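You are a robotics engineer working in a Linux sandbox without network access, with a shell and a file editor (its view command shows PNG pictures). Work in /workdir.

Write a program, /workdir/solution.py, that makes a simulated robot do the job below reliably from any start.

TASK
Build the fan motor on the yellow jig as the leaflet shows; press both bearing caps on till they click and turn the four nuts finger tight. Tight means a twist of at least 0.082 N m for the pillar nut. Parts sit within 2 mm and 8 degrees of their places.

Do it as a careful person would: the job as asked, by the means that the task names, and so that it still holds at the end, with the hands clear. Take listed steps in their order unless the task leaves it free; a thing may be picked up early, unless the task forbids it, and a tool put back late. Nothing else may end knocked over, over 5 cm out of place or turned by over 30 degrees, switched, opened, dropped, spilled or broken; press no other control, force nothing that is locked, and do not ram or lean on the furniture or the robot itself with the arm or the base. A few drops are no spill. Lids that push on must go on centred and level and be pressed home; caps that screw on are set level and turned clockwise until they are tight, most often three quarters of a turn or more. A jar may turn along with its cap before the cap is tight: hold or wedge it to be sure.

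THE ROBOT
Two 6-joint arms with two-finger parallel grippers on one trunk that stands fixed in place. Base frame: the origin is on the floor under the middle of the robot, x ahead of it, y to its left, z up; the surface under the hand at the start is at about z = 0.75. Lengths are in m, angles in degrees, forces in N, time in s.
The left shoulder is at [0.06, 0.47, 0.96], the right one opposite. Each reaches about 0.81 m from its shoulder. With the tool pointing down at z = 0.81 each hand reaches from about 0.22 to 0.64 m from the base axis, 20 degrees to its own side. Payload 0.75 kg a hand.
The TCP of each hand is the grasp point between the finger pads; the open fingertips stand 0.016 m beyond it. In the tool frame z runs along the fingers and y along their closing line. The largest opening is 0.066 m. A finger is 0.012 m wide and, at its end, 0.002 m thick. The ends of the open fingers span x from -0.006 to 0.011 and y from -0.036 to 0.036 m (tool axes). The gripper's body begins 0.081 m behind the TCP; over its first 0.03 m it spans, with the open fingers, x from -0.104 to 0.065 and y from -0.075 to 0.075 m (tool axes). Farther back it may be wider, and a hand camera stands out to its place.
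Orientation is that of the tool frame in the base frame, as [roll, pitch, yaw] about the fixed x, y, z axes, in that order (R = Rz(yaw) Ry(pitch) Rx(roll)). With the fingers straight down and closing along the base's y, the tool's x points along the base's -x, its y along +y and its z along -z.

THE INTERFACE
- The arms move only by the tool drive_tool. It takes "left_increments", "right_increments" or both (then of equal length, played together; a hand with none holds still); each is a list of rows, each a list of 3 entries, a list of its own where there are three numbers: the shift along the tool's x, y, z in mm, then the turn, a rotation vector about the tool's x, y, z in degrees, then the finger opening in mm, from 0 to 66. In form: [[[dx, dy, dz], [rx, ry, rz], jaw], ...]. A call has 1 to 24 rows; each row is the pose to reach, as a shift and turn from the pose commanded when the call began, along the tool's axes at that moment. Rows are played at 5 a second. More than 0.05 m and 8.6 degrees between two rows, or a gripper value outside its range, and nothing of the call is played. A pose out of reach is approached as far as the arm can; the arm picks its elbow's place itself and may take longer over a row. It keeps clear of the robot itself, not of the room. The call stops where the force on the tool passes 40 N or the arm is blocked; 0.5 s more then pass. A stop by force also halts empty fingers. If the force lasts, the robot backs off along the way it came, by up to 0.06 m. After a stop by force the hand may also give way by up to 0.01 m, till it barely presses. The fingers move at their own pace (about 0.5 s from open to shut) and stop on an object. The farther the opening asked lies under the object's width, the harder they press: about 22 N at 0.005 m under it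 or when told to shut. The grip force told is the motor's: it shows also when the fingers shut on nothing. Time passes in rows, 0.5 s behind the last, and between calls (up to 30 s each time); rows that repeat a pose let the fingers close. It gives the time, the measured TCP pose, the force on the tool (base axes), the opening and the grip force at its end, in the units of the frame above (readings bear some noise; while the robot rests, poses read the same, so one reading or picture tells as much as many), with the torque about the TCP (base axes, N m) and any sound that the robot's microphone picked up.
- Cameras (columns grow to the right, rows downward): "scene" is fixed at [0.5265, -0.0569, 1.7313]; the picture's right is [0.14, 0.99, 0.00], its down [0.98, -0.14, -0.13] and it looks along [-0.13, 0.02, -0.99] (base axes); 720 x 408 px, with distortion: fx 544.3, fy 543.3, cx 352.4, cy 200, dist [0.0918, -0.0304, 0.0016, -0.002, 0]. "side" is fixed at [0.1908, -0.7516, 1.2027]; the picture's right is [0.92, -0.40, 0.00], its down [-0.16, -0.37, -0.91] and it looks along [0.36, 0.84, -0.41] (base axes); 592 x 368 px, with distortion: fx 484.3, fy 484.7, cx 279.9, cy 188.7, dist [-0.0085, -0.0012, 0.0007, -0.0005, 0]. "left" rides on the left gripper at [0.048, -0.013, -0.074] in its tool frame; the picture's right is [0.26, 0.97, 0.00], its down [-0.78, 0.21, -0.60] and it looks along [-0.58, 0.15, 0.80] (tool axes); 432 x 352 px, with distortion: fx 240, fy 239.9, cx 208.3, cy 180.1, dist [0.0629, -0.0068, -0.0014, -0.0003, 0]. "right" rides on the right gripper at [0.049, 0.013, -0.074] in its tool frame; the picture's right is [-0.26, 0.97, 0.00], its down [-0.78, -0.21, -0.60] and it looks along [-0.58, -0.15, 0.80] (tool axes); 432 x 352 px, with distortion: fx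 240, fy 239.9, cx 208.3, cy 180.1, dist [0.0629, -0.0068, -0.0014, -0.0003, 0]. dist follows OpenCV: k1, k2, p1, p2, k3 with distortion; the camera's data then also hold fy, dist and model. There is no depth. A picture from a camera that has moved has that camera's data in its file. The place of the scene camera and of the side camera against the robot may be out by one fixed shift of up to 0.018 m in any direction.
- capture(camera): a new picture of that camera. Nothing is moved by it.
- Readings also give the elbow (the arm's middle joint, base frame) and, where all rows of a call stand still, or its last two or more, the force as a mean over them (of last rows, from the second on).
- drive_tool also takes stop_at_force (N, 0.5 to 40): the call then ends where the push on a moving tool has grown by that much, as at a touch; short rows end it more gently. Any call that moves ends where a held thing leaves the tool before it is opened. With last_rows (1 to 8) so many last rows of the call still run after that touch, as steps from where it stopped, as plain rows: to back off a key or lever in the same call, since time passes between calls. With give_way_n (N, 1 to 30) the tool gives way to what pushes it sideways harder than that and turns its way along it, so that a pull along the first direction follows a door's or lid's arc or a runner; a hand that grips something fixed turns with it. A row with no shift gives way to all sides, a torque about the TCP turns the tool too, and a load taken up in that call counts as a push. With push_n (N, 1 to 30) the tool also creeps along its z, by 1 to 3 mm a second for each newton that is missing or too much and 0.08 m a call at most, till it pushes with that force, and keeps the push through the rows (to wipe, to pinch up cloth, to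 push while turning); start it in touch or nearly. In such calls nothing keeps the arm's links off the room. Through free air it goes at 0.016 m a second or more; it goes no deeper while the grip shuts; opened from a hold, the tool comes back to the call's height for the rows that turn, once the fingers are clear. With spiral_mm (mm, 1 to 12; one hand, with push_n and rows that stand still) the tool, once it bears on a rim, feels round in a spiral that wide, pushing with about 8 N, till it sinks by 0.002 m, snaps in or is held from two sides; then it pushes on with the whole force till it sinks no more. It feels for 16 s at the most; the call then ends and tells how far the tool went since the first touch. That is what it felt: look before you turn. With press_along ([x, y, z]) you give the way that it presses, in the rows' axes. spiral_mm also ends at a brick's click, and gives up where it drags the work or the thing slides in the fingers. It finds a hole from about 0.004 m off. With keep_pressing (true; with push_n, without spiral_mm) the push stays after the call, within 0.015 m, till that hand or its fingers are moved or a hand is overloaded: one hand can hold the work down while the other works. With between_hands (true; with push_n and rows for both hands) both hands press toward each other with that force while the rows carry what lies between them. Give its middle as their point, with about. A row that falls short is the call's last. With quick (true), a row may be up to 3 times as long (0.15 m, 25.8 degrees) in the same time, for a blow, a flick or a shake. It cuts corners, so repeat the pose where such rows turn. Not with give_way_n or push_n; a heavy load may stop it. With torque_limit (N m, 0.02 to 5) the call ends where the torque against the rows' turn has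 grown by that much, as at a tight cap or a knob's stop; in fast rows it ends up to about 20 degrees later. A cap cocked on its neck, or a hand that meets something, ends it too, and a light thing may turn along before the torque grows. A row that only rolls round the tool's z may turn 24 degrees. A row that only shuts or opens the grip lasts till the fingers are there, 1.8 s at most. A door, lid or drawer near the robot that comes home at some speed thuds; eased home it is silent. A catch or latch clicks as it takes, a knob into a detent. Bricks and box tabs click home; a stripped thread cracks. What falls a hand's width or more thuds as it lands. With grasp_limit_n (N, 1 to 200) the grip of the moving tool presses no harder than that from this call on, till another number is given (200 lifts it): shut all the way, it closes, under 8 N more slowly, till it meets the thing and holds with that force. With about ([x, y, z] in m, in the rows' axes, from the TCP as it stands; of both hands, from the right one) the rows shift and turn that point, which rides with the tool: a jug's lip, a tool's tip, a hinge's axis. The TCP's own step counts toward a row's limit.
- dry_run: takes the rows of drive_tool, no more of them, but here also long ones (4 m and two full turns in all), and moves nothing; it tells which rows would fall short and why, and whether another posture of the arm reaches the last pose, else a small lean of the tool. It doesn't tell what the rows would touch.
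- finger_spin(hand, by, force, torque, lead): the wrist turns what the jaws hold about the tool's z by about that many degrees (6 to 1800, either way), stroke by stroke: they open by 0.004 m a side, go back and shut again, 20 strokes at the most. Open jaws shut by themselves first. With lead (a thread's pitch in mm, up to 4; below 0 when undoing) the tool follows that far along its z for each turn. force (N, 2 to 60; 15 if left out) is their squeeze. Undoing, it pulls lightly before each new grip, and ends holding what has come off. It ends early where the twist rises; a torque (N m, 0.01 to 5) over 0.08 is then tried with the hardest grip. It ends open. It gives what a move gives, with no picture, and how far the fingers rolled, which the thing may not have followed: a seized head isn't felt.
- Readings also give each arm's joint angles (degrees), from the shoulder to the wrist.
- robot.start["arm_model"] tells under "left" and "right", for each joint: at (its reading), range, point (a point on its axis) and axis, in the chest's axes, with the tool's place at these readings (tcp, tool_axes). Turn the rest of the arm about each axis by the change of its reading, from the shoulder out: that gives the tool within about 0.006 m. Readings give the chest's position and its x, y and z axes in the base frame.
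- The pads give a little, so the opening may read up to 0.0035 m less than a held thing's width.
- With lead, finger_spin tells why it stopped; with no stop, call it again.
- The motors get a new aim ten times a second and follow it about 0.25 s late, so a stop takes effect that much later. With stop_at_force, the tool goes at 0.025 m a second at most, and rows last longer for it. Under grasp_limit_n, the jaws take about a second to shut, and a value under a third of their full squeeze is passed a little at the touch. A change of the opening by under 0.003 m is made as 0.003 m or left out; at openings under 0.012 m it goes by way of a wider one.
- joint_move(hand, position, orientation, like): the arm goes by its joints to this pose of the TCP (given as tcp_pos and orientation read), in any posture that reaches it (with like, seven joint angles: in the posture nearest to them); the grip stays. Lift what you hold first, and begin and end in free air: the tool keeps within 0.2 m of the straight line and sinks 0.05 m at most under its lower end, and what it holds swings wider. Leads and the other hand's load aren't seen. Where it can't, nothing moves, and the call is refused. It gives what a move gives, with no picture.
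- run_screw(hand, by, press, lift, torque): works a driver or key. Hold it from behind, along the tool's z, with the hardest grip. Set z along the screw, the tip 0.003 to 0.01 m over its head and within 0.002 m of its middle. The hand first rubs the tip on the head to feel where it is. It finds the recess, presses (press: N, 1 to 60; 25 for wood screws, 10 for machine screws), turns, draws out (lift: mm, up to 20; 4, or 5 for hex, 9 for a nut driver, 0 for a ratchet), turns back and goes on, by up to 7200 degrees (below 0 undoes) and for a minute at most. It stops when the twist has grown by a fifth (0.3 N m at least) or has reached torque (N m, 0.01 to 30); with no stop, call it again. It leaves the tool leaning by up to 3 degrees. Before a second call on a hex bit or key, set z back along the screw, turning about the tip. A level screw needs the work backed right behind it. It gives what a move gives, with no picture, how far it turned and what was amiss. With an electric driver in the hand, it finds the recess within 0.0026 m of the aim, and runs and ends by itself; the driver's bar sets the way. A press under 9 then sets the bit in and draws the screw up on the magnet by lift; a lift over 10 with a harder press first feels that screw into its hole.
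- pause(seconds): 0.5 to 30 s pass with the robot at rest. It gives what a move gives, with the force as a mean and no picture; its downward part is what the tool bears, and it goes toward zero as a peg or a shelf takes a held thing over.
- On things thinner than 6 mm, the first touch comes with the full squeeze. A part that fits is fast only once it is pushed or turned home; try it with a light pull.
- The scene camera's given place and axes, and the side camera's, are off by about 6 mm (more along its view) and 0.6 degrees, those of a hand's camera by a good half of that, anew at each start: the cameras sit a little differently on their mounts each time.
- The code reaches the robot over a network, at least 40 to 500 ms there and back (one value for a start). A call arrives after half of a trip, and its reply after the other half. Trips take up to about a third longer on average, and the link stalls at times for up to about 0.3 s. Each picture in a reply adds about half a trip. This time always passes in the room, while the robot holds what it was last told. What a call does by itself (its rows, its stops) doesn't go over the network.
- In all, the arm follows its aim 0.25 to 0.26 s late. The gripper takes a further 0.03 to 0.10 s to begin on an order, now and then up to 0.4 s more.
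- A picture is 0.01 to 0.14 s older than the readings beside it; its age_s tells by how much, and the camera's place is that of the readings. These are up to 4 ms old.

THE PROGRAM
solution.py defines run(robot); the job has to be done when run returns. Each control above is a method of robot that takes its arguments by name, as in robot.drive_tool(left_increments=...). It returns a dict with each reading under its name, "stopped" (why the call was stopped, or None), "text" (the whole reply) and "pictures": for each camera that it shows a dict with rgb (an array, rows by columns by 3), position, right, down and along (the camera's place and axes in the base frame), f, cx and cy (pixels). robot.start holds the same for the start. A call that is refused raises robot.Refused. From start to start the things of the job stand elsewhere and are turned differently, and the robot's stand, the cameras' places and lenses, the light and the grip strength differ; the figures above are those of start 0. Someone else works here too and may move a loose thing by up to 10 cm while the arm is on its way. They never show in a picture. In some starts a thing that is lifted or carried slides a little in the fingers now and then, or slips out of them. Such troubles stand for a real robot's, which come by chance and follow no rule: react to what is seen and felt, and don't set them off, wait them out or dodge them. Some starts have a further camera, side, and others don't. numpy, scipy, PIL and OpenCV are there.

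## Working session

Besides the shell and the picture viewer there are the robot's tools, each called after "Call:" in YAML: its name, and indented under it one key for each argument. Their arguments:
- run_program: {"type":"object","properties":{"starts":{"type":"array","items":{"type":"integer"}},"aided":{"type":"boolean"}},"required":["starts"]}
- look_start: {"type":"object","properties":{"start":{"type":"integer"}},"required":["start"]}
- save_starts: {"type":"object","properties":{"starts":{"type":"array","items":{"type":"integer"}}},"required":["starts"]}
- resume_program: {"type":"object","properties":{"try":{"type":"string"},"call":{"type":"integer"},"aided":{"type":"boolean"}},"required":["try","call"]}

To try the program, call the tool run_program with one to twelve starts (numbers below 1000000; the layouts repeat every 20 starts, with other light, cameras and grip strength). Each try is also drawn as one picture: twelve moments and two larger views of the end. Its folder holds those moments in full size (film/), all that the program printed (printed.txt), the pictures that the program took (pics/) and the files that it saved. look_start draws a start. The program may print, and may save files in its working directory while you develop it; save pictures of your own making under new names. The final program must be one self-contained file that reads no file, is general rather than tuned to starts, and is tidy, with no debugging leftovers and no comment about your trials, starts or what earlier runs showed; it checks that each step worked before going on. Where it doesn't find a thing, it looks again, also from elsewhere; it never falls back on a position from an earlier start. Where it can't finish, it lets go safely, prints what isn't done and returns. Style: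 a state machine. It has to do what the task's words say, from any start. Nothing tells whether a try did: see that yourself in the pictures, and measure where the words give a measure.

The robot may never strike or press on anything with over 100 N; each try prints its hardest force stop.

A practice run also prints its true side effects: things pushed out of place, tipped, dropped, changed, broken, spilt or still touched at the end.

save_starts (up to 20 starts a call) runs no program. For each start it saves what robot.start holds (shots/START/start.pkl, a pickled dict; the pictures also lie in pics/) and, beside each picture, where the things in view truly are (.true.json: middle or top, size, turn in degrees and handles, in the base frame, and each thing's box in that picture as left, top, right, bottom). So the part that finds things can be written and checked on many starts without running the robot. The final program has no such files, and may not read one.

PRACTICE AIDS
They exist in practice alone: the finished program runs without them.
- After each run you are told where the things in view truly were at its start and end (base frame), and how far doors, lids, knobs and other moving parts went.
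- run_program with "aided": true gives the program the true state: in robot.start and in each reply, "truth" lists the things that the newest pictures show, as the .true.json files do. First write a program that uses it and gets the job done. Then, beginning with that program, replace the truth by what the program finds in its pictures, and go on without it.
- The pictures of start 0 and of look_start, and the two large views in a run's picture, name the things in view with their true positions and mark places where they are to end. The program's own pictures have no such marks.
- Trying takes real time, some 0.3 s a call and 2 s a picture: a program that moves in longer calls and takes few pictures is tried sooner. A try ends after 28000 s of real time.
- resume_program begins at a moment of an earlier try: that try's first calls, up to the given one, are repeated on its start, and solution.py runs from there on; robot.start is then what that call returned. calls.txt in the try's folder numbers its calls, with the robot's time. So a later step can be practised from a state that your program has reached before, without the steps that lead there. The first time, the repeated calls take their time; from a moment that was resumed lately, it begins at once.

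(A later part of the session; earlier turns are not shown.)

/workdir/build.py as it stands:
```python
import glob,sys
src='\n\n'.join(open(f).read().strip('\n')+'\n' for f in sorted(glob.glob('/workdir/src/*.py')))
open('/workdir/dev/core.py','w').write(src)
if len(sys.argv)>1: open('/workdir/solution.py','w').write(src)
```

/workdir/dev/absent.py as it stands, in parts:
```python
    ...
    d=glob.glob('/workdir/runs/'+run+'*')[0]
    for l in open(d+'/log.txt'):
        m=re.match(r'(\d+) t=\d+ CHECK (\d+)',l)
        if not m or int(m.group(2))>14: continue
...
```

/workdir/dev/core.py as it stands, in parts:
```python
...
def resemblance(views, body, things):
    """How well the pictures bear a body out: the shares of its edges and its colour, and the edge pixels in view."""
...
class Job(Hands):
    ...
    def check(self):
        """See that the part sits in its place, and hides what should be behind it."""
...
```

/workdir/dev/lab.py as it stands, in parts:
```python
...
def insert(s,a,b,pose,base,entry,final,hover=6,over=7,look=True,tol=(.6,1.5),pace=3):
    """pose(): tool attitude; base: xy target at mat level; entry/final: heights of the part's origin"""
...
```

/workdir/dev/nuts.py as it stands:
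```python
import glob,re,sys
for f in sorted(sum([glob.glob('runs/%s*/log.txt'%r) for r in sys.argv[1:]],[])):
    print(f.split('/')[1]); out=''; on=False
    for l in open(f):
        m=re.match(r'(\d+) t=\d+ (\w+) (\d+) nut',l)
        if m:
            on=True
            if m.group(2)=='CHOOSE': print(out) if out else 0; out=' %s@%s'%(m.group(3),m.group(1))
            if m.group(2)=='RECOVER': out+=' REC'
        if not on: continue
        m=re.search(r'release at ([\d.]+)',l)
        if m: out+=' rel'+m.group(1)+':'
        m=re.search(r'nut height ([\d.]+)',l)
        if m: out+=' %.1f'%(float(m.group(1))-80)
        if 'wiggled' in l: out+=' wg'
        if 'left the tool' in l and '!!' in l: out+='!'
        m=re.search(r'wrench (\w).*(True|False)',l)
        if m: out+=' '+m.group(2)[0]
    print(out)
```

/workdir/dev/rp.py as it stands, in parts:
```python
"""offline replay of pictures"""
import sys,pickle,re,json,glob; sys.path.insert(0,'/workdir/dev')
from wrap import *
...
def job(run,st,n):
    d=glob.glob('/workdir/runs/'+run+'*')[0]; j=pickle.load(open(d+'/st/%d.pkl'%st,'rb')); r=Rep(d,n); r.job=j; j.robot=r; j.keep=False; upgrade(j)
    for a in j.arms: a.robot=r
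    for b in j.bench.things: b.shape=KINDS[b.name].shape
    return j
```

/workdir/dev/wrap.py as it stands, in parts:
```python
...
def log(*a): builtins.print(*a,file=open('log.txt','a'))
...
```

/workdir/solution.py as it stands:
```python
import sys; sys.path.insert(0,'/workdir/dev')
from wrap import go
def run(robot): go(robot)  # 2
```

```bash
cd /workdir && grep REFUSED runs/054_start138/trace.txt | cut -c1-200 | head -5; cat > /tmp/t8.py <<'E'
import sys; sys.path.insert(0,'/workdir/dev')
from rp import *
import core
W.log=lambda *a:None
tr=core.transparency
def t2(views,part,things):
    v=tr(views,part,things); print('   res',np.round(resemblance(views,part,things),2),'transp',round(v,2)); return v
core.transparency=t2
run=sys.argv[1]
d=glob.glob('/workdir/runs/'+run+'*')[0]
for l in open(d+'/log.txt'):
    m=re.match(r'(\d+) t=\d+ CHECK (\d+)',l)
    if not m or int(m.group(2))>14: continue
    n=int(m.group(1)); j=job(run,n,n); j.__class__=Job
    print(n,j.done)
    try: j.check()
    except Trouble as t: print('  T',t)
    except (KeyError,AssertionError) as e: print('  E',repr(e)[:100])
E
python3 /tmp/t8.py 054_start138 2>&1 | paste -sd' ' | cut -c1-2500
```

```text
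144 joint_move REFUSED it found no way there; nothing moved
146 joint_move REFUSED it found no way there; nothing moved
148 joint_move REFUSED it found no way there; nothing moved
150 joint_move REFUSED it found no way there; nothing moved
152 joint_move REFUSED it found no way there; nothing moved
59 0    res [   0.73    0.16 1285.42] transp 0.0 90 1    res [  0.63   0.26 171.6 ] transp 0.01 126 2    res [  0.87   0.66 288.15] transp 0.0 179 3   E KeyError(180) 246 4    res [  0.7    0.5  332.91] transp 0.0 274 5   E AssertionError((275, '/workdir/runs/054_start138/pics/326_right.json')) 311 6    res [  0.62   0.24 292.63] transp 0.0 349 7   E KeyError(350) 375 8   E AssertionError((376, '/workdir/runs/054_start138/pics/432_right.json')) 410 9   E AssertionError((411, '/workdir/runs/054_start138/pics/468_right.json')) 441 10    res [  0.55   0.82 478.07] transp 0.0 484 11   E AssertionError((485, '/workdir/runs/054_start138/pics/545_right.json')) 507 12   E KeyError(508) 536 13    res [  0.78   0.32 241.39] transp 0.05 564 14   E KeyError(565)
```

```bash
cd /workdir && python3 build.py && python3 -c "
import sys; sys.path.insert(0,'dev'); import wrap; print('ok')" && df -h /workdir | tail -1
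```

```text
ok
/dev/vda        252G  7.0G   75G   9% /
```

Call:
run_program:
  starts: [153,154,155,156,157,158,159,160,161,162,163,164]

```text
start 153: the program ran to its end; ended at 2256 s after 1192 calls; force stops 0; side effects: none; picture: runs/057_start153/film.png
truly, at the start (base frame, m): rear end bell middle [0.475, 0.075, 0.768], turned -90.0 degrees; front end bell middle [0.475, -0.195, 0.769], turned -90.0 degrees; stator middle [0.585, 0.075, 0.778], turned -90.0 degrees; armature middle [0.595, 0.165, 0.825], turned -90.0 degrees; nylon spacer middle [0.595, 0.215, 0.764], turned -90.0 degrees; shaft bush middle [0.455, 0.155, 0.763], turned -90.0 degrees; felt ring middle [0.455, 0.208, 0.762], turned -90.0 degrees; shaft bush middle [0.455, -0.275, 0.763], turned -90.0 degrees; felt ring middle [0.455, -0.328, 0.762], turned -90.0 degrees; fibre washer middle [0.57, -0.175, 0.769], turned -90.0 degrees; fibre washer middle [0.57, -0.223, 0.769], turned -90.0 degrees; fibre washer middle [0.57, -0.271, 0.769], turned -90.0 degrees; fibre washer middle [0.57, -0.319, 0.769], turned -90.0 degrees; bearing cap middle [0.515, 0.175, 0.764], turned -90.0 degrees; bearing cap middle [0.515, -0.295, 0.764], turned -90.0 degrees; pillar nut middle [0.62, -0.175, 0.769], turned -90.0 degrees
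truly, at the end (base frame, m): rear end bell middle [0.521, -0.061, 0.792], turned -91.0 degrees; front end bell middle [0.522, -0.06, 0.833], turned -91.0 degrees; stator middle [0.522, -0.06, 0.812], turned -91.0 degrees; armature middle [0.522, -0.061, 0.833], turned -120.0 degrees; nylon spacer middle [0.522, -0.06, 0.83], turned -79.0 degrees; shaft bush middle [0.522, -0.061, 0.791], turned -58.0 degrees; felt ring middle [0.452, 0.209, 0.762], turned -80.0 degrees; shaft bush middle [0.522, -0.06, 0.847], turned -31.0 degrees; felt ring middle [0.522, -0.061, 0.848], turned -116.0 degrees; fibre washer middle [0.499, -0.082, 0.843], turned -89.0 degrees; fibre washer middle [0.499, -0.038, 0.843], turned -105.0 degrees; fibre washer middle [0.544, -0.083, 0.843], turned -40.0 degrees; fibre washer middle [0.544, -0.038, 0.843], turned -96.0 degrees; bearing cap middle [0.521, -0.061, 0.793], turned -136.0 degrees; bearing cap middle [0.522, -0.06, 0.848], turned -108.0 degrees; pillar nut middle [0.498, -0.082, 0.854], turned -27.0 degrees
fit, step 3: the left arm stopped short: stopped in row 8 (left hand): the held thing left the tool; the commanded pose is now the measured one
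a front bell has been moved
not done: nothing
END 1192 2255.5 done 19

start 154: the program ran to its end; ended at 2076 s after 1098 calls; force stops 0; side effects: none; picture: runs/057_start154/film.png
truly, at the start (base frame, m): rear end bell middle [0.475, 0.075, 0.768], turned -90.0 degrees; front end bell middle [0.475, -0.195, 0.769], turned -90.0 degrees; stator middle [0.585, 0.075, 0.778], turned -90.0 degrees; armature middle [0.595, 0.165, 0.825], turned -90.0 degrees; nylon spacer middle [0.595, 0.215, 0.764], turned -90.0 degrees; shaft bush middle [0.455, 0.155, 0.763], turned -90.0 degrees; felt ring middle [0.455, 0.208, 0.762], turned -90.0 degrees; shaft bush middle [0.455, -0.275, 0.763], turned -90.0 degrees; felt ring middle [0.455, -0.328, 0.762], turned -90.0 degrees; fibre washer middle [0.57, -0.175, 0.769], turned -90.0 degrees; fibre washer middle [0.57, -0.223, 0.769], turned -90.0 degrees; fibre washer middle [0.57, -0.271, 0.769], turned -90.0 degrees; fibre washer middle [0.57, -0.319, 0.769], turned -90.0 degrees; bearing cap middle [0.515, 0.175, 0.764], turned -90.0 degrees; bearing cap middle [0.515, -0.295, 0.764], turned -90.0 degrees; pillar nut middle [0.62, -0.175, 0.769], turned -90.0 degrees
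truly, at the end (base frame, m): rear end bell middle [0.521, -0.059, 0.792], turned -91.0 degrees; front end bell middle [0.521, -0.059, 0.833], turned -90.0 degrees; stator middle [0.522, -0.059, 0.812], turned -90.0 degrees; armature middle [0.522, -0.059, 0.833], turned -75.0 degrees; nylon spacer middle [0.522, -0.06, 0.83], turned -81.0 degrees; shaft bush middle [0.521, -0.059, 0.791], turned -69.0 degrees; felt ring middle [0.522, -0.059, 0.792], turned -127.0 degrees; shaft bush middle [0.522, -0.059, 0.847], turned -110.0 degrees; felt ring middle [0.522, -0.058, 0.848], turned -117.0 degrees; fibre washer middle [0.499, -0.081, 0.843], turned -76.0 degrees; fibre washer middle [0.499, -0.037, 0.843], turned -107.0 degrees; fibre washer middle [0.543, -0.081, 0.843], turned -24.0 degrees; fibre washer middle [0.544, -0.037, 0.843], turned -29.0 degrees; bearing cap middle [0.521, -0.059, 0.793], turned -131.0 degrees; bearing cap middle [0.521, -0.059, 0.849], turned -111.0 degrees; pillar nut middle [0.498, -0.082, 0.854], turned -71.0 degrees
a felt has been moved
pick, step 3: the felt is not where it was
not done: nothing
END 1098 2076.3 done 19

start 155: the program ran to its end; ended at 2262 s after 1199 calls; force stops 0; side effects: none; picture: runs/057_start155/film.png
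truly, at the start (base frame, m): rear end bell middle [0.475, 0.075, 0.768], turned -90.0 degrees; front end bell middle [0.475, -0.195, 0.769], turned -90.0 degrees; stator middle [0.585, 0.075, 0.778], turned -90.0 degrees; armature middle [0.595, 0.165, 0.825], turned -90.0 degrees; nylon spacer middle [0.595, 0.215, 0.764], turned -90.0 degrees; shaft bush middle [0.455, 0.155, 0.763], turned -90.0 degrees; felt ring middle [0.455, 0.208, 0.762], turned -90.0 degrees; shaft bush middle [0.455, -0.275, 0.763], turned -90.0 degrees; felt ring middle [0.455, -0.328, 0.762], turned -90.0 degrees; fibre washer middle [0.57, -0.175, 0.769], turned -90.0 degrees; fibre washer middle [0.57, -0.223, 0.769], turned -90.0 degrees; fibre washer middle [0.57, -0.271, 0.769], turned -90.0 degrees; fibre washer middle [0.57, -0.319, 0.769], turned -90.0 degrees; bearing cap middle [0.515, 0.175, 0.764], turned -90.0 degrees; bearing cap middle [0.515, -0.295, 0.764], turned -90.0 degrees; pillar nut middle [0.62, -0.175, 0.769], turned -90.0 degrees
truly, at the end (base frame, m): rear end bell middle [0.522, -0.058, 0.792], turned -91.0 degrees; front end bell middle [0.523, -0.059, 0.833], turned -91.0 degrees; stator middle [0.522, -0.058, 0.812], turned -91.0 degrees; armature middle [0.523, -0.059, 0.833], turned -145.0 degrees; nylon spacer middle [0.523, -0.059, 0.83], turned -77.0 degrees; shaft bush middle [0.523, -0.058, 0.791], turned -138.0 degrees; felt ring middle [0.523, -0.058, 0.792], turned -66.0 degrees; shaft bush middle [0.523, -0.059, 0.847], turned -117.0 degrees; felt ring middle [0.523, -0.059, 0.848], turned -121.0 degrees; fibre washer middle [0.5, -0.081, 0.843], turned -64.0 degrees; fibre washer middle [0.544, -0.081, 0.843], turned -19.0 degrees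; fibre washer middle [0.545, -0.037, 0.843], turned -118.0 degrees; bearing cap middle [0.522, -0.058, 0.793], turned -71.0 degrees; bearing cap middle [0.523, -0.059, 0.849], turned -106.0 degrees; pillar nut middle [0.499, -0.081, 0.854], turned -72.0 degrees; pillar nut middle [0.499, -0.036, 0.854], turned -155.0 degrees
not done: nothing
END 1199 2261.8 done 19

start 156: the program ran to its end; ended at 2254 s after 1171 calls; force stops 0; side effects: none; picture: runs/057_start156/film.png
truly, at the start (base frame, m): rear end bell middle [0.475, 0.075, 0.768], turned -90.0 degrees; front end bell middle [0.475, -0.195, 0.769], turned -90.0 degrees; stator middle [0.585, 0.075, 0.778], turned -90.0 degrees; armature middle [0.595, 0.165, 0.825], turned -90.0 degrees; nylon spacer middle [0.595, 0.215, 0.764], turned -90.0 degrees; shaft bush middle [0.455, 0.155, 0.763], turned -90.0 degrees; felt ring middle [0.455, 0.208, 0.762], turned -90.0 degrees; shaft bush middle [0.455, -0.275, 0.763], turned -90.0 degrees; felt ring middle [0.455, -0.328, 0.762], turned -90.0 degrees; fibre washer middle [0.57, -0.175, 0.769], turned -90.0 degrees; fibre washer middle [0.57, -0.223, 0.769], turned -90.0 degrees; fibre washer middle [0.57, -0.271, 0.769], turned -90.0 degrees; fibre washer middle [0.57, -0.319, 0.769], turned -90.0 degrees; bearing cap middle [0.515, 0.175, 0.764], turned -90.0 degrees; bearing cap middle [0.515, -0.295, 0.764], turned -90.0 degrees; pillar nut middle [0.62, -0.175, 0.769], turned -90.0 degrees
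truly, at the end (base frame, m): rear end bell middle [0.522, -0.059, 0.792], turned -90.0 degrees; front end bell middle [0.523, -0.059, 0.833], turned -90.0 degrees; stator middle [0.523, -0.059, 0.812], turned -90.0 degrees; armature middle [0.523, -0.059, 0.833], turned -144.0 degrees; nylon spacer middle [0.524, -0.06, 0.83], turned -85.0 degrees; shaft bush middle [0.523, -0.059, 0.791], turned -71.0 degrees; felt ring middle [0.523, -0.059, 0.792], turned -64.0 degrees; shaft bush middle [0.524, -0.06, 0.847], turned -37.0 degrees; felt ring middle [0.524, -0.06, 0.848], turned -36.0 degrees; fibre washer middle [0.501, -0.082, 0.843], turned -77.0 degrees; fibre washer middle [0.501, -0.037, 0.843], turned -110.0 degrees; fibre washer middle [0.545, -0.082, 0.843], turned -39.0 degrees; fibre washer middle [0.545, -0.037, 0.843], turned -93.0 degrees; bearing cap middle [0.522, -0.059, 0.793], turned -64.0 degrees; bearing cap middle [0.523, -0.059, 0.848], turned -105.0 degrees; pillar nut middle [0.5, -0.082, 0.854], turned -83.0 degrees
not done: nothing
END 1171 2254.1 done 19

start 157: the program ran to its end; ended at 2318 s after 1172 calls; force stops 0; side effects: none; picture: runs/057_start157/film.png
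truly, at the start (base frame, m): rear end bell middle [0.475, 0.075, 0.768], turned -90.0 degrees; front end bell middle [0.475, -0.195, 0.769], turned -90.0 degrees; stator middle [0.585, 0.075, 0.778], turned -90.0 degrees; armature middle [0.595, 0.165, 0.825], turned -90.0 degrees; nylon spacer middle [0.595, 0.215, 0.764], turned -90.0 degrees; shaft bush middle [0.455, 0.155, 0.763], turned -90.0 degrees; felt ring middle [0.455, 0.208, 0.762], turned -90.0 degrees; shaft bush middle [0.455, -0.275, 0.763], turned -90.0 degrees; felt ring middle [0.455, -0.328, 0.762], turned -90.0 degrees; fibre washer middle [0.57, -0.175, 0.769], turned -90.0 degrees; fibre washer middle [0.57, -0.223, 0.769], turned -90.0 degrees; fibre washer middle [0.57, -0.271, 0.769], turned -90.0 degrees; fibre washer middle [0.57, -0.319, 0.769], turned -90.0 degrees; bearing cap middle [0.515, 0.175, 0.764], turned -90.0 degrees; bearing cap middle [0.515, -0.295, 0.764], turned -90.0 degrees; pillar nut middle [0.62, -0.175, 0.769], turned -90.0 degrees
truly, at the end (base frame, m): rear end bell middle [0.521, -0.06, 0.792], turned -90.0 degrees; front end bell middle [0.522, -0.06, 0.833], turned -90.0 degrees; stator middle [0.522, -0.059, 0.812], turned -90.0 degrees; armature middle [0.522, -0.06, 0.833], turned -139.0 degrees; nylon spacer middle [0.522, -0.06, 0.83], turned -83.0 degrees; shaft bush middle [0.522, -0.06, 0.791], turned -77.0 degrees; felt ring middle [0.521, -0.06, 0.792], turned -67.0 degrees; shaft bush middle [0.523, -0.06, 0.847], turned -120.0 degrees; felt ring middle [0.522, -0.06, 0.848], turned -30.0 degrees; fibre washer middle [0.5, -0.082, 0.843], turned -78.0 degrees; fibre washer middle [0.5, -0.037, 0.843], turned -101.0 degrees; fibre washer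 middle [0.544, -0.038, 0.843], turned -20.0 degrees; bearing cap middle [0.521, -0.06, 0.793], turned -68.0 degrees; bearing cap middle [0.522, -0.06, 0.848], turned -108.0 degrees; pillar nut middle [0.499, -0.082, 0.854], turned -17.0 degrees; pillar nut middle [0.499, -0.037, 0.854], turned -101.0 degrees
not done: nothing
END 1172 2317.8 done 19

start 158: the program ran to its end; ended at 2280 s after 1291 calls; force stops 0; side effects: none; picture: runs/057_start158/film.png
truly, at the start (base frame, m): rear end bell middle [0.475, 0.075, 0.768], turned -90.0 degrees; front end bell middle [0.475, -0.195, 0.769], turned -90.0 degrees; stator middle [0.585, 0.075, 0.778], turned -90.0 degrees; armature middle [0.595, 0.165, 0.825], turned -90.0 degrees; nylon spacer middle [0.595, 0.215, 0.764], turned -90.0 degrees; shaft bush middle [0.455, 0.155, 0.763], turned -90.0 degrees; felt ring middle [0.455, 0.208, 0.762], turned -90.0 degrees; shaft bush middle [0.455, -0.275, 0.763], turned -90.0 degrees; felt ring middle [0.455, -0.328, 0.762], turned -90.0 degrees; fibre washer middle [0.57, -0.175, 0.769], turned -90.0 degrees; fibre washer middle [0.57, -0.223, 0.769], turned -90.0 degrees; fibre washer middle [0.57, -0.271, 0.769], turned -90.0 degrees; fibre washer middle [0.57, -0.319, 0.769], turned -90.0 degrees; bearing cap middle [0.515, 0.175, 0.764], turned -90.0 degrees; bearing cap middle [0.515, -0.295, 0.764], turned -90.0 degrees; pillar nut middle [0.62, -0.175, 0.769], turned -90.0 degrees
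truly, at the end (base frame, m): rear end bell middle [0.52, -0.059, 0.792], turned -91.0 degrees; front end bell middle [0.52, -0.06, 0.833], turned -91.0 degrees; stator middle [0.52, -0.06, 0.812], turned -91.0 degrees; armature middle [0.52, -0.06, 0.833], turned -147.0 degrees; nylon spacer middle [0.52, -0.06, 0.83], turned -82.0 degrees; shaft bush middle [0.52, -0.059, 0.791], turned -137.0 degrees; felt ring middle [0.519, -0.059, 0.792], turned -70.0 degrees; shaft bush middle [0.519, -0.06, 0.847], turned -123.0 degrees; felt ring middle [0.519, -0.06, 0.848], turned -110.0 degrees; fibre washer middle [0.498, -0.082, 0.843], turned -80.0 degrees; fibre washer middle [0.498, -0.038, 0.843], turned -106.0 degrees; fibre washer middle [0.543, -0.038, 0.843], turned -39.0 degrees; bearing cap middle [0.52, -0.059, 0.793], turned -71.0 degrees; bearing cap middle [0.52, -0.06, 0.848], turned -107.0 degrees; pillar nut middle [0.497, -0.083, 0.854], turned -85.0 degrees; pillar nut middle [0.498, -0.038, 0.854], turned -156.0 degrees
not done: nothing
END 1291 2279.8 done 19

start 159: the program ran to its end; ended at 2194 s after 1190 calls; force stops 0; side effects: none; picture: runs/057_start159/film.png
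truly, at the start (base frame, m): rear end bell middle [0.475, 0.075, 0.768], turned -90.0 degrees; front end bell middle [0.475, -0.195, 0.769], turned -90.0 degrees; stator middle [0.585, 0.075, 0.778], turned -90.0 degrees; armature middle [0.595, 0.165, 0.825], turned -90.0 degrees; nylon spacer middle [0.595, 0.215, 0.764], turned -90.0 degrees; shaft bush middle [0.455, 0.155, 0.763], turned -90.0 degrees; felt ring middle [0.455, 0.208, 0.762], turned -90.0 degrees; shaft bush middle [0.455, -0.275, 0.763], turned -90.0 degrees; felt ring middle [0.455, -0.328, 0.762], turned -90.0 degrees; fibre washer middle [0.57, -0.175, 0.769], turned -90.0 degrees; fibre washer middle [0.57, -0.223, 0.769], turned -90.0 degrees; fibre washer middle [0.57, -0.271, 0.769], turned -90.0 degrees; fibre washer middle [0.57, -0.319, 0.769], turned -90.0 degrees; bearing cap middle [0.515, 0.175, 0.764], turned -90.0 degrees; bearing cap middle [0.515, -0.295, 0.764], turned -90.0 degrees; pillar nut middle [0.62, -0.175, 0.769], turned -90.0 degrees
truly, at the end (base frame, m): rear end bell middle [0.523, -0.056, 0.792], turned -88.0 degrees; front end bell middle [0.524, -0.057, 0.833], turned -88.0 degrees; stator middle [0.524, -0.056, 0.812], turned -88.0 degrees; armature middle [0.524, -0.057, 0.833], turned -91.0 degrees; nylon spacer middle [0.524, -0.056, 0.83], turned -77.0 degrees; shaft bush middle [0.524, -0.056, 0.791], turned -65.0 degrees; felt ring middle [0.524, -0.056, 0.792], turned -63.0 degrees; shaft bush middle [0.524, -0.057, 0.847], turned -27.0 degrees; felt ring middle [0.525, -0.056, 0.848], turned -28.0 degrees; fibre washer middle [0.503, -0.08, 0.843], turned -76.0 degrees; fibre washer middle [0.501, -0.035, 0.843], turned -104.0 degrees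; fibre washer middle [0.547, -0.078, 0.843], turned -40.0 degrees; fibre washer middle [0.545, -0.034, 0.843], turned -38.0 degrees; bearing cap middle [0.523, -0.056, 0.793], turned -58.0 degrees; bearing cap middle [0.524, -0.057, 0.848], turned -101.0 degrees; pillar nut middle [0.502, -0.08, 0.854], turned -88.0 degrees
a cap has been moved
pick, step 3: the fingers have not shut on the felt
not done: nothing
END 1190 2194.1 done 19

start 160: the program ran to its end; ended at 2241 s after 1142 calls; force stops 0; side effects: none; picture: runs/057_start160/film.png
truly, at the start (base frame, m): rear end bell middle [0.475, 0.075, 0.768], turned -90.0 degrees; front end bell middle [0.475, -0.195, 0.769], turned -90.0 degrees; stator middle [0.585, 0.075, 0.778], turned -90.0 degrees; armature middle [0.595, 0.165, 0.825], turned -90.0 degrees; nylon spacer middle [0.595, 0.215, 0.764], turned -90.0 degrees; shaft bush middle [0.455, 0.155, 0.763], turned -90.0 degrees; felt ring middle [0.455, 0.208, 0.762], turned -90.0 degrees; shaft bush middle [0.455, -0.275, 0.763], turned -90.0 degrees; felt ring middle [0.455, -0.328, 0.762], turned -90.0 degrees; fibre washer middle [0.57, -0.175, 0.769], turned -90.0 degrees; fibre washer middle [0.57, -0.223, 0.769], turned -90.0 degrees; fibre washer middle [0.57, -0.271, 0.769], turned -90.0 degrees; fibre washer middle [0.57, -0.319, 0.769], turned -90.0 degrees; bearing cap middle [0.515, 0.175, 0.764], turned -90.0 degrees; bearing cap middle [0.515, -0.295, 0.764], turned -90.0 degrees; pillar nut middle [0.62, -0.175, 0.769], turned -90.0 degrees
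truly, at the end (base frame, m): rear end bell middle [0.522, -0.059, 0.792], turned -90.0 degrees; front end bell middle [0.522, -0.059, 0.833], turned -90.0 degrees; stator middle [0.522, -0.059, 0.812], turned -91.0 degrees; armature middle [0.522, -0.059, 0.833], turned -155.0 degrees; nylon spacer middle [0.522, -0.059, 0.83], turned -73.0 degrees; shaft bush middle [0.522, -0.059, 0.791], turned -116.0 degrees; felt ring middle [0.522, -0.059, 0.792], turned -143.0 degrees; shaft bush middle [0.522, -0.059, 0.847], turned -36.0 degrees; felt ring middle [0.522, -0.059, 0.848], turned -26.0 degrees; fibre washer middle [0.5, -0.081, 0.843], turned -79.0 degrees; fibre washer middle [0.5, -0.037, 0.843], turned -110.0 degrees; fibre washer middle [0.544, -0.037, 0.843], turned -90.0 degrees; bearing cap middle [0.522, -0.059, 0.793], turned -59.0 degrees; bearing cap middle [0.522, -0.059, 0.848], turned -36.0 degrees; pillar nut middle [0.499, -0.081, 0.854], turned -78.0 degrees; pillar nut middle [0.499, -0.036, 0.854], turned -94.0 degrees
not done: nothing
END 1142 2241.1 done 19

start 161: the program ran to its end; ended at 2131 s after 1179 calls; force stops 0; side effects: none; picture: runs/057_start161/film.png
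truly, at the start (base frame, m): rear end bell middle [0.475, 0.075, 0.768], turned -90.0 degrees; front end bell middle [0.475, -0.195, 0.769], turned -90.0 degrees; stator middle [0.585, 0.075, 0.778], turned -90.0 degrees; armature middle [0.595, 0.165, 0.825], turned -90.0 degrees; nylon spacer middle [0.595, 0.215, 0.764], turned -90.0 degrees; shaft bush middle [0.455, 0.155, 0.763], turned -90.0 degrees; felt ring middle [0.455, 0.208, 0.762], turned -90.0 degrees; shaft bush middle [0.455, -0.275, 0.763], turned -90.0 degrees; felt ring middle [0.455, -0.328, 0.762], turned -90.0 degrees; fibre washer middle [0.57, -0.175, 0.769], turned -90.0 degrees; fibre washer middle [0.57, -0.223, 0.769], turned -90.0 degrees; fibre washer middle [0.57, -0.271, 0.769], turned -90.0 degrees; fibre washer middle [0.57, -0.319, 0.769], turned -90.0 degrees; bearing cap middle [0.515, 0.175, 0.764], turned -90.0 degrees; bearing cap middle [0.515, -0.295, 0.764], turned -90.0 degrees; pillar nut middle [0.62, -0.175, 0.769], turned -90.0 degrees
truly, at the end (base frame, m): rear end bell middle [0.52, -0.061, 0.792], turned -90.0 degrees; front end bell middle [0.52, -0.061, 0.833], turned -90.0 degrees; stator middle [0.52, -0.06, 0.812], turned -90.0 degrees; armature middle [0.52, -0.06, 0.833], turned -121.0 degrees; nylon spacer middle [0.52, -0.06, 0.83], turned -79.0 degrees; shaft bush middle [0.52, -0.06, 0.791], turned -137.0 degrees; felt ring middle [0.52, -0.061, 0.792], turned -60.0 degrees; shaft bush middle [0.52, -0.061, 0.847], turned -38.0 degrees; felt ring middle [0.52, -0.061, 0.848], turned -120.0 degrees; fibre washer middle [0.498, -0.083, 0.843], turned -75.0 degrees; fibre washer middle [0.498, -0.038, 0.843], turned -112.0 degrees; fibre washer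 middle [0.542, -0.083, 0.843], turned -7.0 degrees; fibre washer middle [0.542, -0.038, 0.843], turned -25.0 degrees; bearing cap middle [0.52, -0.061, 0.793], turned -61.0 degrees; bearing cap middle [0.52, -0.061, 0.849], turned -27.0 degrees; pillar nut middle [0.497, -0.083, 0.854], turned -65.0 degrees
not done: nothing
END 1179 2131.2 done 19

start 162: the program ran to its end; ended at 2355 s after 1260 calls; force stops 0; side effects: none; picture: runs/057_start162/film.png
truly, at the start (base frame, m): rear end bell middle [0.475, 0.075, 0.768], turned -90.0 degrees; front end bell middle [0.475, -0.195, 0.769], turned -90.0 degrees; stator middle [0.585, 0.075, 0.778], turned -90.0 degrees; armature middle [0.595, 0.165, 0.825], turned -90.0 degrees; nylon spacer middle [0.595, 0.215, 0.764], turned -90.0 degrees; shaft bush middle [0.455, 0.155, 0.763], turned -90.0 degrees; felt ring middle [0.455, 0.208, 0.762], turned -90.0 degrees; shaft bush middle [0.455, -0.275, 0.763], turned -90.0 degrees; felt ring middle [0.455, -0.328, 0.762], turned -90.0 degrees; fibre washer middle [0.57, -0.175, 0.769], turned -90.0 degrees; fibre washer middle [0.57, -0.223, 0.769], turned -90.0 degrees; fibre washer middle [0.57, -0.271, 0.769], turned -90.0 degrees; fibre washer middle [0.57, -0.319, 0.769], turned -90.0 degrees; bearing cap middle [0.515, 0.175, 0.764], turned -90.0 degrees; bearing cap middle [0.515, -0.295, 0.764], turned -90.0 degrees; pillar nut middle [0.62, -0.175, 0.769], turned -90.0 degrees
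truly, at the end (base frame, m): rear end bell middle [0.521, -0.059, 0.792], turned -90.0 degrees; front end bell middle [0.521, -0.06, 0.833], turned -91.0 degrees; stator middle [0.521, -0.059, 0.812], turned -91.0 degrees; armature middle [0.521, -0.059, 0.833], turned -106.0 degrees; nylon spacer middle [0.522, -0.059, 0.83], turned -58.0 degrees; shaft bush middle [0.521, -0.058, 0.791], turned -85.0 degrees; felt ring middle [0.521, -0.059, 0.792], turned -61.0 degrees; shaft bush middle [0.521, -0.059, 0.847], turned -30.0 degrees; felt ring middle [0.521, -0.059, 0.848], turned -16.0 degrees; fibre washer middle [0.499, -0.081, 0.843], turned -73.0 degrees; fibre washer middle [0.499, -0.037, 0.843], turned -110.0 degrees; fibre washer middle [0.543, -0.082, 0.843], turned -21.0 degrees; fibre washer middle [0.543, -0.037, 0.843], turned -34.0 degrees; bearing cap middle [0.521, -0.059, 0.793], turned -66.0 degrees; bearing cap middle [0.521, -0.06, 0.848], turned -34.0 degrees; pillar nut middle [0.498, -0.082, 0.854], turned -76.0 degrees
pick, step 3: the left arm stopped short: stopped in row 6 (left hand): the held thing left the tool; the commanded pose is now the measured one
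not done: nothing
END 1260 2355.0 done 19

start 163: the program ran to its end; ended at 2453 s after 1149 calls; force stops 0; side effects: none; picture: runs/057_start163/film.png
truly, at the start (base frame, m): rear end bell middle [0.475, 0.075, 0.768], turned -90.0 degrees; front end bell middle [0.475, -0.195, 0.769], turned -90.0 degrees; stator middle [0.585, 0.075, 0.778], turned -90.0 degrees; armature middle [0.595, 0.165, 0.825], turned -90.0 degrees; nylon spacer middle [0.595, 0.215, 0.764], turned -90.0 degrees; shaft bush middle [0.455, 0.155, 0.763], turned -90.0 degrees; felt ring middle [0.455, 0.208, 0.762], turned -90.0 degrees; shaft bush middle [0.455, -0.275, 0.763], turned -90.0 degrees; felt ring middle [0.455, -0.328, 0.762], turned -90.0 degrees; fibre washer middle [0.57, -0.175, 0.769], turned -90.0 degrees; fibre washer middle [0.57, -0.223, 0.769], turned -90.0 degrees; fibre washer middle [0.57, -0.271, 0.769], turned -90.0 degrees; fibre washer middle [0.57, -0.319, 0.769], turned -90.0 degrees; bearing cap middle [0.515, 0.175, 0.764], turned -90.0 degrees; bearing cap middle [0.515, -0.295, 0.764], turned -90.0 degrees; pillar nut middle [0.62, -0.175, 0.769], turned -90.0 degrees
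truly, at the end (base frame, m): rear end bell middle [0.521, -0.06, 0.792], turned -90.0 degrees; front end bell middle [0.522, -0.06, 0.833], turned -90.0 degrees; stator middle [0.522, -0.059, 0.812], turned -91.0 degrees; armature middle [0.522, -0.06, 0.833], turned -121.0 degrees; nylon spacer middle [0.521, -0.059, 0.83], turned -79.0 degrees; shaft bush middle [0.522, -0.06, 0.791], turned -138.0 degrees; felt ring middle [0.521, -0.06, 0.792], turned -60.0 degrees; shaft bush middle [0.521, -0.06, 0.847], turned -124.0 degrees; felt ring middle [0.521, -0.06, 0.848], turned -120.0 degrees; fibre washer middle [0.499, -0.082, 0.843], turned -81.0 degrees; fibre washer middle [0.499, -0.037, 0.843], turned -113.0 degrees; fibre washer middle [0.543, -0.083, 0.843], turned -37.0 degrees; fibre washer middle [0.543, -0.038, 0.843], turned -117.0 degrees; bearing cap middle [0.521, -0.06, 0.793], turned -62.0 degrees; bearing cap middle [0.522, -0.06, 0.848], turned -106.0 degrees; pillar nut middle [0.498, -0.082, 0.854], turned -82.0 degrees
not done: nothing
END 1149 2452.9 done 19

start 164: the program ran to its end; ended at 2387 s after 1139 calls; force stops 0; side effects: none; picture: runs/057_start164/film.png
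truly, at the start (base frame, m): rear end bell middle [0.475, 0.075, 0.768], turned -90.0 degrees; front end bell middle [0.475, -0.195, 0.769], turned -90.0 degrees; stator middle [0.585, 0.075, 0.778], turned -90.0 degrees; armature middle [0.595, 0.165, 0.825], turned -90.0 degrees; nylon spacer middle [0.595, 0.215, 0.764], turned -90.0 degrees; shaft bush middle [0.455, 0.155, 0.763], turned -90.0 degrees; felt ring middle [0.455, 0.208, 0.762], turned -90.0 degrees; shaft bush middle [0.455, -0.275, 0.763], turned -90.0 degrees; felt ring middle [0.455, -0.328, 0.762], turned -90.0 degrees; fibre washer middle [0.57, -0.175, 0.769], turned -90.0 degrees; fibre washer middle [0.57, -0.223, 0.769], turned -90.0 degrees; fibre washer middle [0.57, -0.271, 0.769], turned -90.0 degrees; fibre washer middle [0.57, -0.319, 0.769], turned -90.0 degrees; bearing cap middle [0.515, 0.175, 0.764], turned -90.0 degrees; bearing cap middle [0.515, -0.295, 0.764], turned -90.0 degrees; pillar nut middle [0.62, -0.175, 0.769], turned -90.0 degrees
truly, at the end (base frame, m): rear end bell middle [0.521, -0.059, 0.792], turned -89.0 degrees; front end bell middle [0.522, -0.058, 0.833], turned -90.0 degrees; stator middle [0.522, -0.059, 0.812], turned -89.0 degrees; armature middle [0.522, -0.059, 0.833], turned -121.0 degrees; nylon spacer middle [0.522, -0.059, 0.83], turned -73.0 degrees; shaft bush middle [0.522, -0.059, 0.791], turned -70.0 degrees; felt ring middle [0.521, -0.059, 0.792], turned -136.0 degrees; shaft bush middle [0.522, -0.058, 0.847], turned -116.0 degrees; felt ring middle [0.522, -0.058, 0.848], turned -117.0 degrees; fibre washer middle [0.499, -0.081, 0.843], turned -81.0 degrees; fibre washer middle [0.499, -0.036, 0.843], turned -114.0 degrees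; fibre washer middle [0.544, -0.08, 0.843], turned -41.0 degrees; fibre washer middle [0.543, -0.036, 0.843], turned -26.0 degrees; bearing cap middle [0.521, -0.059, 0.793], turned -134.0 degrees; bearing cap middle [0.522, -0.058, 0.848], turned -106.0 degrees; pillar nut middle [0.499, -0.082, 0.854], turned -83.0 degrees
pick, step 3: the felt is not where it was
not done: nothing
END 1139 2386.7 done 19
```

```bash
cd /workdir && awk '/CHOOSE 2 felt/{f=1} /CHOOSE 4/{f=0} f' runs/057_start153/log.txt | cut -c1-330
```

```text
87 t=138 CHOOSE 2 felt
    plan 0.21 left [457.96 210.2  756.14] 37 -70 -46 None
87 t=138 PICK 2 felt
    89 see l 0.71/1181 sur [ 0.4 -0.1 -0.8] 0.1 | felt 0.81 0.57 337 moved [-0.1 -0.8  0.1] [-0. -0. -0.] at [-61.5 269.5   0.1] [ 0. -0. -0.]
    96 settle l 7 [ 0.01 -0.25  0.1 ]
    99 see l 0.67/888 sur [-0.1 -0.  -0.1] 0.1 | felt 0.61 0.34 271 moved [-1.2 -0.2 -0.1] [-1. -1.  1.] at [-60.  269.2  31.8] [-1. -1. -0.]
99 t=155 FIT 2 felt
   !! 102 drive_tool stopped in row 8 (left hand): the held thing left the tool; the commanded pose is now the measured one ['heard: thud']
>>> fit, step 3: the left arm stopped short: stopped in row 8 (left hand): the held thing left the tool; the commanded pose is now the measured one
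103 t=171 RECOVER 2 felt
    103 release at 114.4 low 29 [0.6 0.2 0.3]
106 t=177 CHECK 2 felt
    108 see l 0.72/1883 sur [ 0.   0.3 -0.1] 0.2 r 0.71/1939 sur [-0.8  0.3  0.3] 0.1 | felt 0.58 0.00 51 moved [-0.  0. -0.] [-0. -0.  0.] at [ 0.4  0.3 30.4] [-0. -0. -1.]
108 t=177 NEXT 2 felt
>>> step 3 is done: felt
108 t=177 CHOOSE 3 cap
    plan 0.27 left [517.65 175.68 756.14] 37 0 -46 None
108 t=177 PICK 3 cap
    111 see l 0.73/1049 sur [0.  0.1 0.3] 0.1 | cap 0.75 0.68 361 moved [0.3 0.  0. ] [ 0. -0. -0.] at [ -1.3 235.8   0. ] [ 0. -0. -0.]
    114 settle l 3 [0.46 0.11 0.36]
    117 see l 0.79/891 sur [0.  0.  0.3] 0.1 | cap 0.94 0.72 308 moved [ 0.6  0.1 -0.5] [ 0.  1. -0.] at [ -2.  236.4  30. ] [-0.  1. -0.]
117 t=191 FIT 3 cap
    122 see l 0.60/2380 sur [-0.4 -0.6 -0. ] 0.1 r 0.74/2116 sur [ 0.4  0.1 -0.2] 0.1 | cap 0.74 0.64 477 moved [ 0.1  0.  -0.1] [-1. -0.  1.] at [ -1.6  -0.2 110.4] [  1.  -0. -46.]
    129 settle l 7 [-0.48 -0.17 -0.14]
    131 see l 0.56/2103 sur [ 0.7 -0.2  0.3] 0.1 r 0.78/1650 sur [-0.  -0.  -0.1] 0.0 | cap 0.82 0.57 431 moved [ 0.1 -0.1  0.1] [ 1.  0. -0.] at [ 1.3  0.3 40.4] [  0.  -0. -46.]
    132 sink 10.2 [ -1.42  -0.52 -10.27] F [ 1.6 -2.3  2.4]
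    133 release at 29.8 low 28.7 [-5.3  7.4  2. ]
136 t=224 CHECK 3 cap
>>> a front bell has been moved
    138 see l 0.64/2357 sur [-0.9  0.3 -0.3] 0.2 r 0.71/1899 sur [-0.2 -0.1 -0.1] 0.1 | cap 0.75 0.87 386 moved [-1.5 -0.3  0.4] [ 0. -1. -0.] at [-0.9  0.2 29.8] [ 0. -1. -1.]
138 t=224 PRESS 3 cap
    141 see l 0.64/1950 sur [ 1.8 -0.1 -0.3] 0.1 r 0.70/1735 sur [ 0.  -0.   0.1] 0.0 | cap 0.72 0.77 439 moved [ 0.6  0.4 -0. ] [-0.  0. -0.] at [-0.3  0.7 29.8] [-0.  0. -1.]
    143 settle l 2 [-0.15 -0.18  0.15]
    144 sink 7 [ 0.6   0.02 -6.23] F [ 0.8 -0.8  1.6]
   !! 145 drive_tool None ['heard: snap']
    151 see l 0.56/2364 sur [-1.3 -0.2  0.2] 0.2 r 0.73/1886 sur [0.1 0.4 0.3] 0.0 | cap 0.81 0.87 380 moved [-0.1 -1.  -0.9] [ 0. -0.  0.] at [-0.4 -0.4 28.9] [ 0. -0. -1.]
151 t=240 NEXT 3 cap
>>> step 4 is done: cap
```

```bash
cd /workdir && python3 dev/nuts.py 057 | cut -c1-260
```

```text
057_start153
 15@550 rel91.4: 10.9 10.2 9.4 8.7 7.8 7.0 6.4 6.4 F 6.4 F 6.4 T 6.5 T 6.5
 16@755 rel92.2: 12.1 11.0 10.2 9.4 8.5 7.8 7.2 7.2 F 7.2 T 7.2 T 7.2
 17@894 rel90.6: 11.6 10.8 10.0 9.3 8.4 7.7 7.0 7.0 F 7.0 T 7.0 T 7.0
 18@1048 rel92.2: 11.9 10.8 10.0 9.2 8.3 7.6 7.2 T 7.1 T 7.1
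057_start154
 15@539 rel91.8: 11.8 11.0 10.2 9.5 8.6 7.8 7.2 7.2 F 7.0 T 7.2 T 7.0
 16@675 rel91.6: 11.0 10.1 9.3 8.5 7.7 6.9 6.4 6.4 T 6.3 T 6.3
 17@804 rel91.4: 11.6 10.8 10.0 9.1 8.3 7.5 7.0 7.0 T 7.0 T 7.0
 18@945 rel92.0: 11.1 10.1 9.2 8.4 7.7 6.8 6.4 T 6.4 T 6.4
057_start155
 15@586 rel91.0: 11.1 10.5 9.8 9.0 8.2 7.3 6.7 6.7 F 6.7 F 6.7 T 6.7 F 6.8 T 6.6
 16@790 rel92.1: 12.1 11.3 10.4 9.6 8.8 8.0 7.5 7.4 T 7.5 T 7.5
 17@922 wg rel91.1: 11.4 10.6 9.9 9.2 8.3 7.4 6.8 6.8 T 6.8 T 6.8
 18@1054 rel91.5: 12.1 11.0 10.2 9.3 8.6 7.7 7.4 T 7.3 T 7.3
057_start156
 15@548 rel90.2: 11.9 10.8 10.2 9.4 8.5 7.7 7.1 7.0 F 6.9 T 6.8 T 7.0
 16@747 rel92.0: 12.2 11.3 10.5 9.6 8.8 8.0 7.4 7.4 F 7.4 T 7.5 T 7.5
 17@884 rel91.0: 11.9 11.1 10.4 9.6 8.9 8.0 7.5 7.5 F 7.5 T 7.5 T 7.5
 18@1029 rel92.6: 12.5 11.3 10.6 9.7 8.9 8.0 7.6 T 7.6 T 7.6
057_start157
 15@569 rel91.9: 11.8 10.8 9.8 9.1 8.2 7.4 6.6 6.7 F 6.6 T 6.6 T 6.6
 16@743 rel91.6: 11.6 10.6 9.8 9.0 8.3 7.4 6.7 6.8 T 6.8 T 6.8
 17@875 rel91.2: 11.7 10.9 10.2 9.4 8.6 8.0 7.4 7.3 F 7.3 T 7.4 T 7.5
 18@1019 rel91.8: 11.8 10.8 9.9 9.1 8.3 7.5 7.0 6.9 T 6.9 T 6.9
057_start158
 15@644 rel92.2: 11.9 10.6 9.8 8.9 8.1 7.4 6.7 6.7 T 6.6 T 6.6
 16@836 rel91.0: 11.2 10.2 9.4 8.6 7.8 7.1 6.4 6.3 F 6.3 T 6.3 T 6.3
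 17@990 rel91.2: 11.7 10.9 10.0 9.2 8.4 7.6 7.0 7.2 F 7.0 T 7.0 T 7.0
 18@1143 rel91.1: 11.2 10.3 9.5 8.6 7.8 7.0 6.6 T 6.5 T 6.6
057_start159
 15@572 rel92.0: 11.3 10.4 9.5 8.8 8.0 7.0 6.5 6.4 F 6.5 T 6.5 T 6.4
 16@752 rel92.3: 11.4 10.5 9.7 8.9 8.1 7.4 6.8 6.8 F 6.7 T 6.8 T 6.8
 17@889 rel91.5: 11.4 10.6 9.8 8.9 8.1 7.4 6.8 6.7 F 6.7 T 6.8 T 6.7
 18@1041 rel91.9: 11.6 10.5 9.7 8.9 8.1 7.3 6.9 T 6.8 T 6.9
057_start160
 15@534 rel91.5: 11.8 10.8 10.1 9.2 8.5 7.6 6.9 6.9 F 6.9 T 6.7 F 6.7 T 6.7
 16@701 rel92.2: 11.7 10.7 9.9 9.1 8.3 7.6 7.0 7.0 F 7.0 T 7.0 T 6.9
 17@841 rel91.4: 12.0 11.3 10.5 9.8 8.7 8.0 7.5 7.3 T 7.4 T 7.4
 18@978 rel91.8: 12.0 10.8 10.0 9.2 8.4 7.7 7.1 7.2 T 7.1 T 7.1
057_start161
 15@579 rel91.7: 11.8 10.9 10.0 9.3 8.4! 7.7 7.1 7.1 F 7.0 F 7.0 T 7.0 T 6.9
 16@746 rel91.2: 11.9 11.0 10.1 9.3 8.5 7.7 7.2 7.2 T 7.0 T 7.3
 17@885 rel91.5: 11.7 10.8 10.0 9.3 8.5 7.7 7.2 7.0 T 7.2 T 7.1
 18@1024 rel91.8: 11.9 10.9 10.0 9.2 8.5 7.5 7.0 7.0 T 7.1 T 7.0
057_start162
 15@636 rel91.3: 11.8 10.8 10.1 9.1 8.3 7.4 6.8 6.8 F 6.8 T 6.7 T 6.7
 16@816 rel91.8: 11.7 10.9 10.0 9.2 8.4 7.5 7.1 F 7.0 T 6.9 T 6.9
 17@953 rel91.5: 11.8 10.9 10.1 9.2 8.5 7.7!! 7.2 7.2 T 7.1 T 7.2
 18@1097 wg rel92.1: 11.8 10.8 10.0 9.1 8.4 7.6 7.0 7.0 T 7.0 T 7.0
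057_start163
 15@602 rel89.5: 11.8 10.8 10.0 9.2 8.3 7.5 7.0 7.0 T 7.0 T 7.0
 16@733 rel91.6: 11.9 11.1 10.2 9.4 8.6 7.7 7.2 7.2 F 7.2 T 7.2 T 7.2
 17@866 rel91.5: 11.9 11.0 10.2 9.5 8.5 7.8 7.2 7.3 F 7.1 T 7.2 T 7.1
 18@1001 rel91.8: 11.9 10.9 10.1 9.3 8.5 7.7 7.1 7.2 T 7.2 T 7.1
057_start164
 15@572 rel91.3: 11.5 10.8 10.1 9.3 8.5 7.7 7.0 7.0 F 6.9 T 6.9 T 6.8
 16@723 wg rel91.2: 11.1 10.4 9.6 8.7 7.9 7.1 6.5 6.6 F 6.5 T 6.6 T 6.5
 17@856 wg rel91.5: 11.1 10.4 9.5 8.8 7.9 7.2 6.5 6.7 F 6.6 T 6.6 T 6.6
 18@999 rel91.9: 11.1 10.1 9.3 8.5 7.7 6.8 6.5 T 6.5 T 6.5
```

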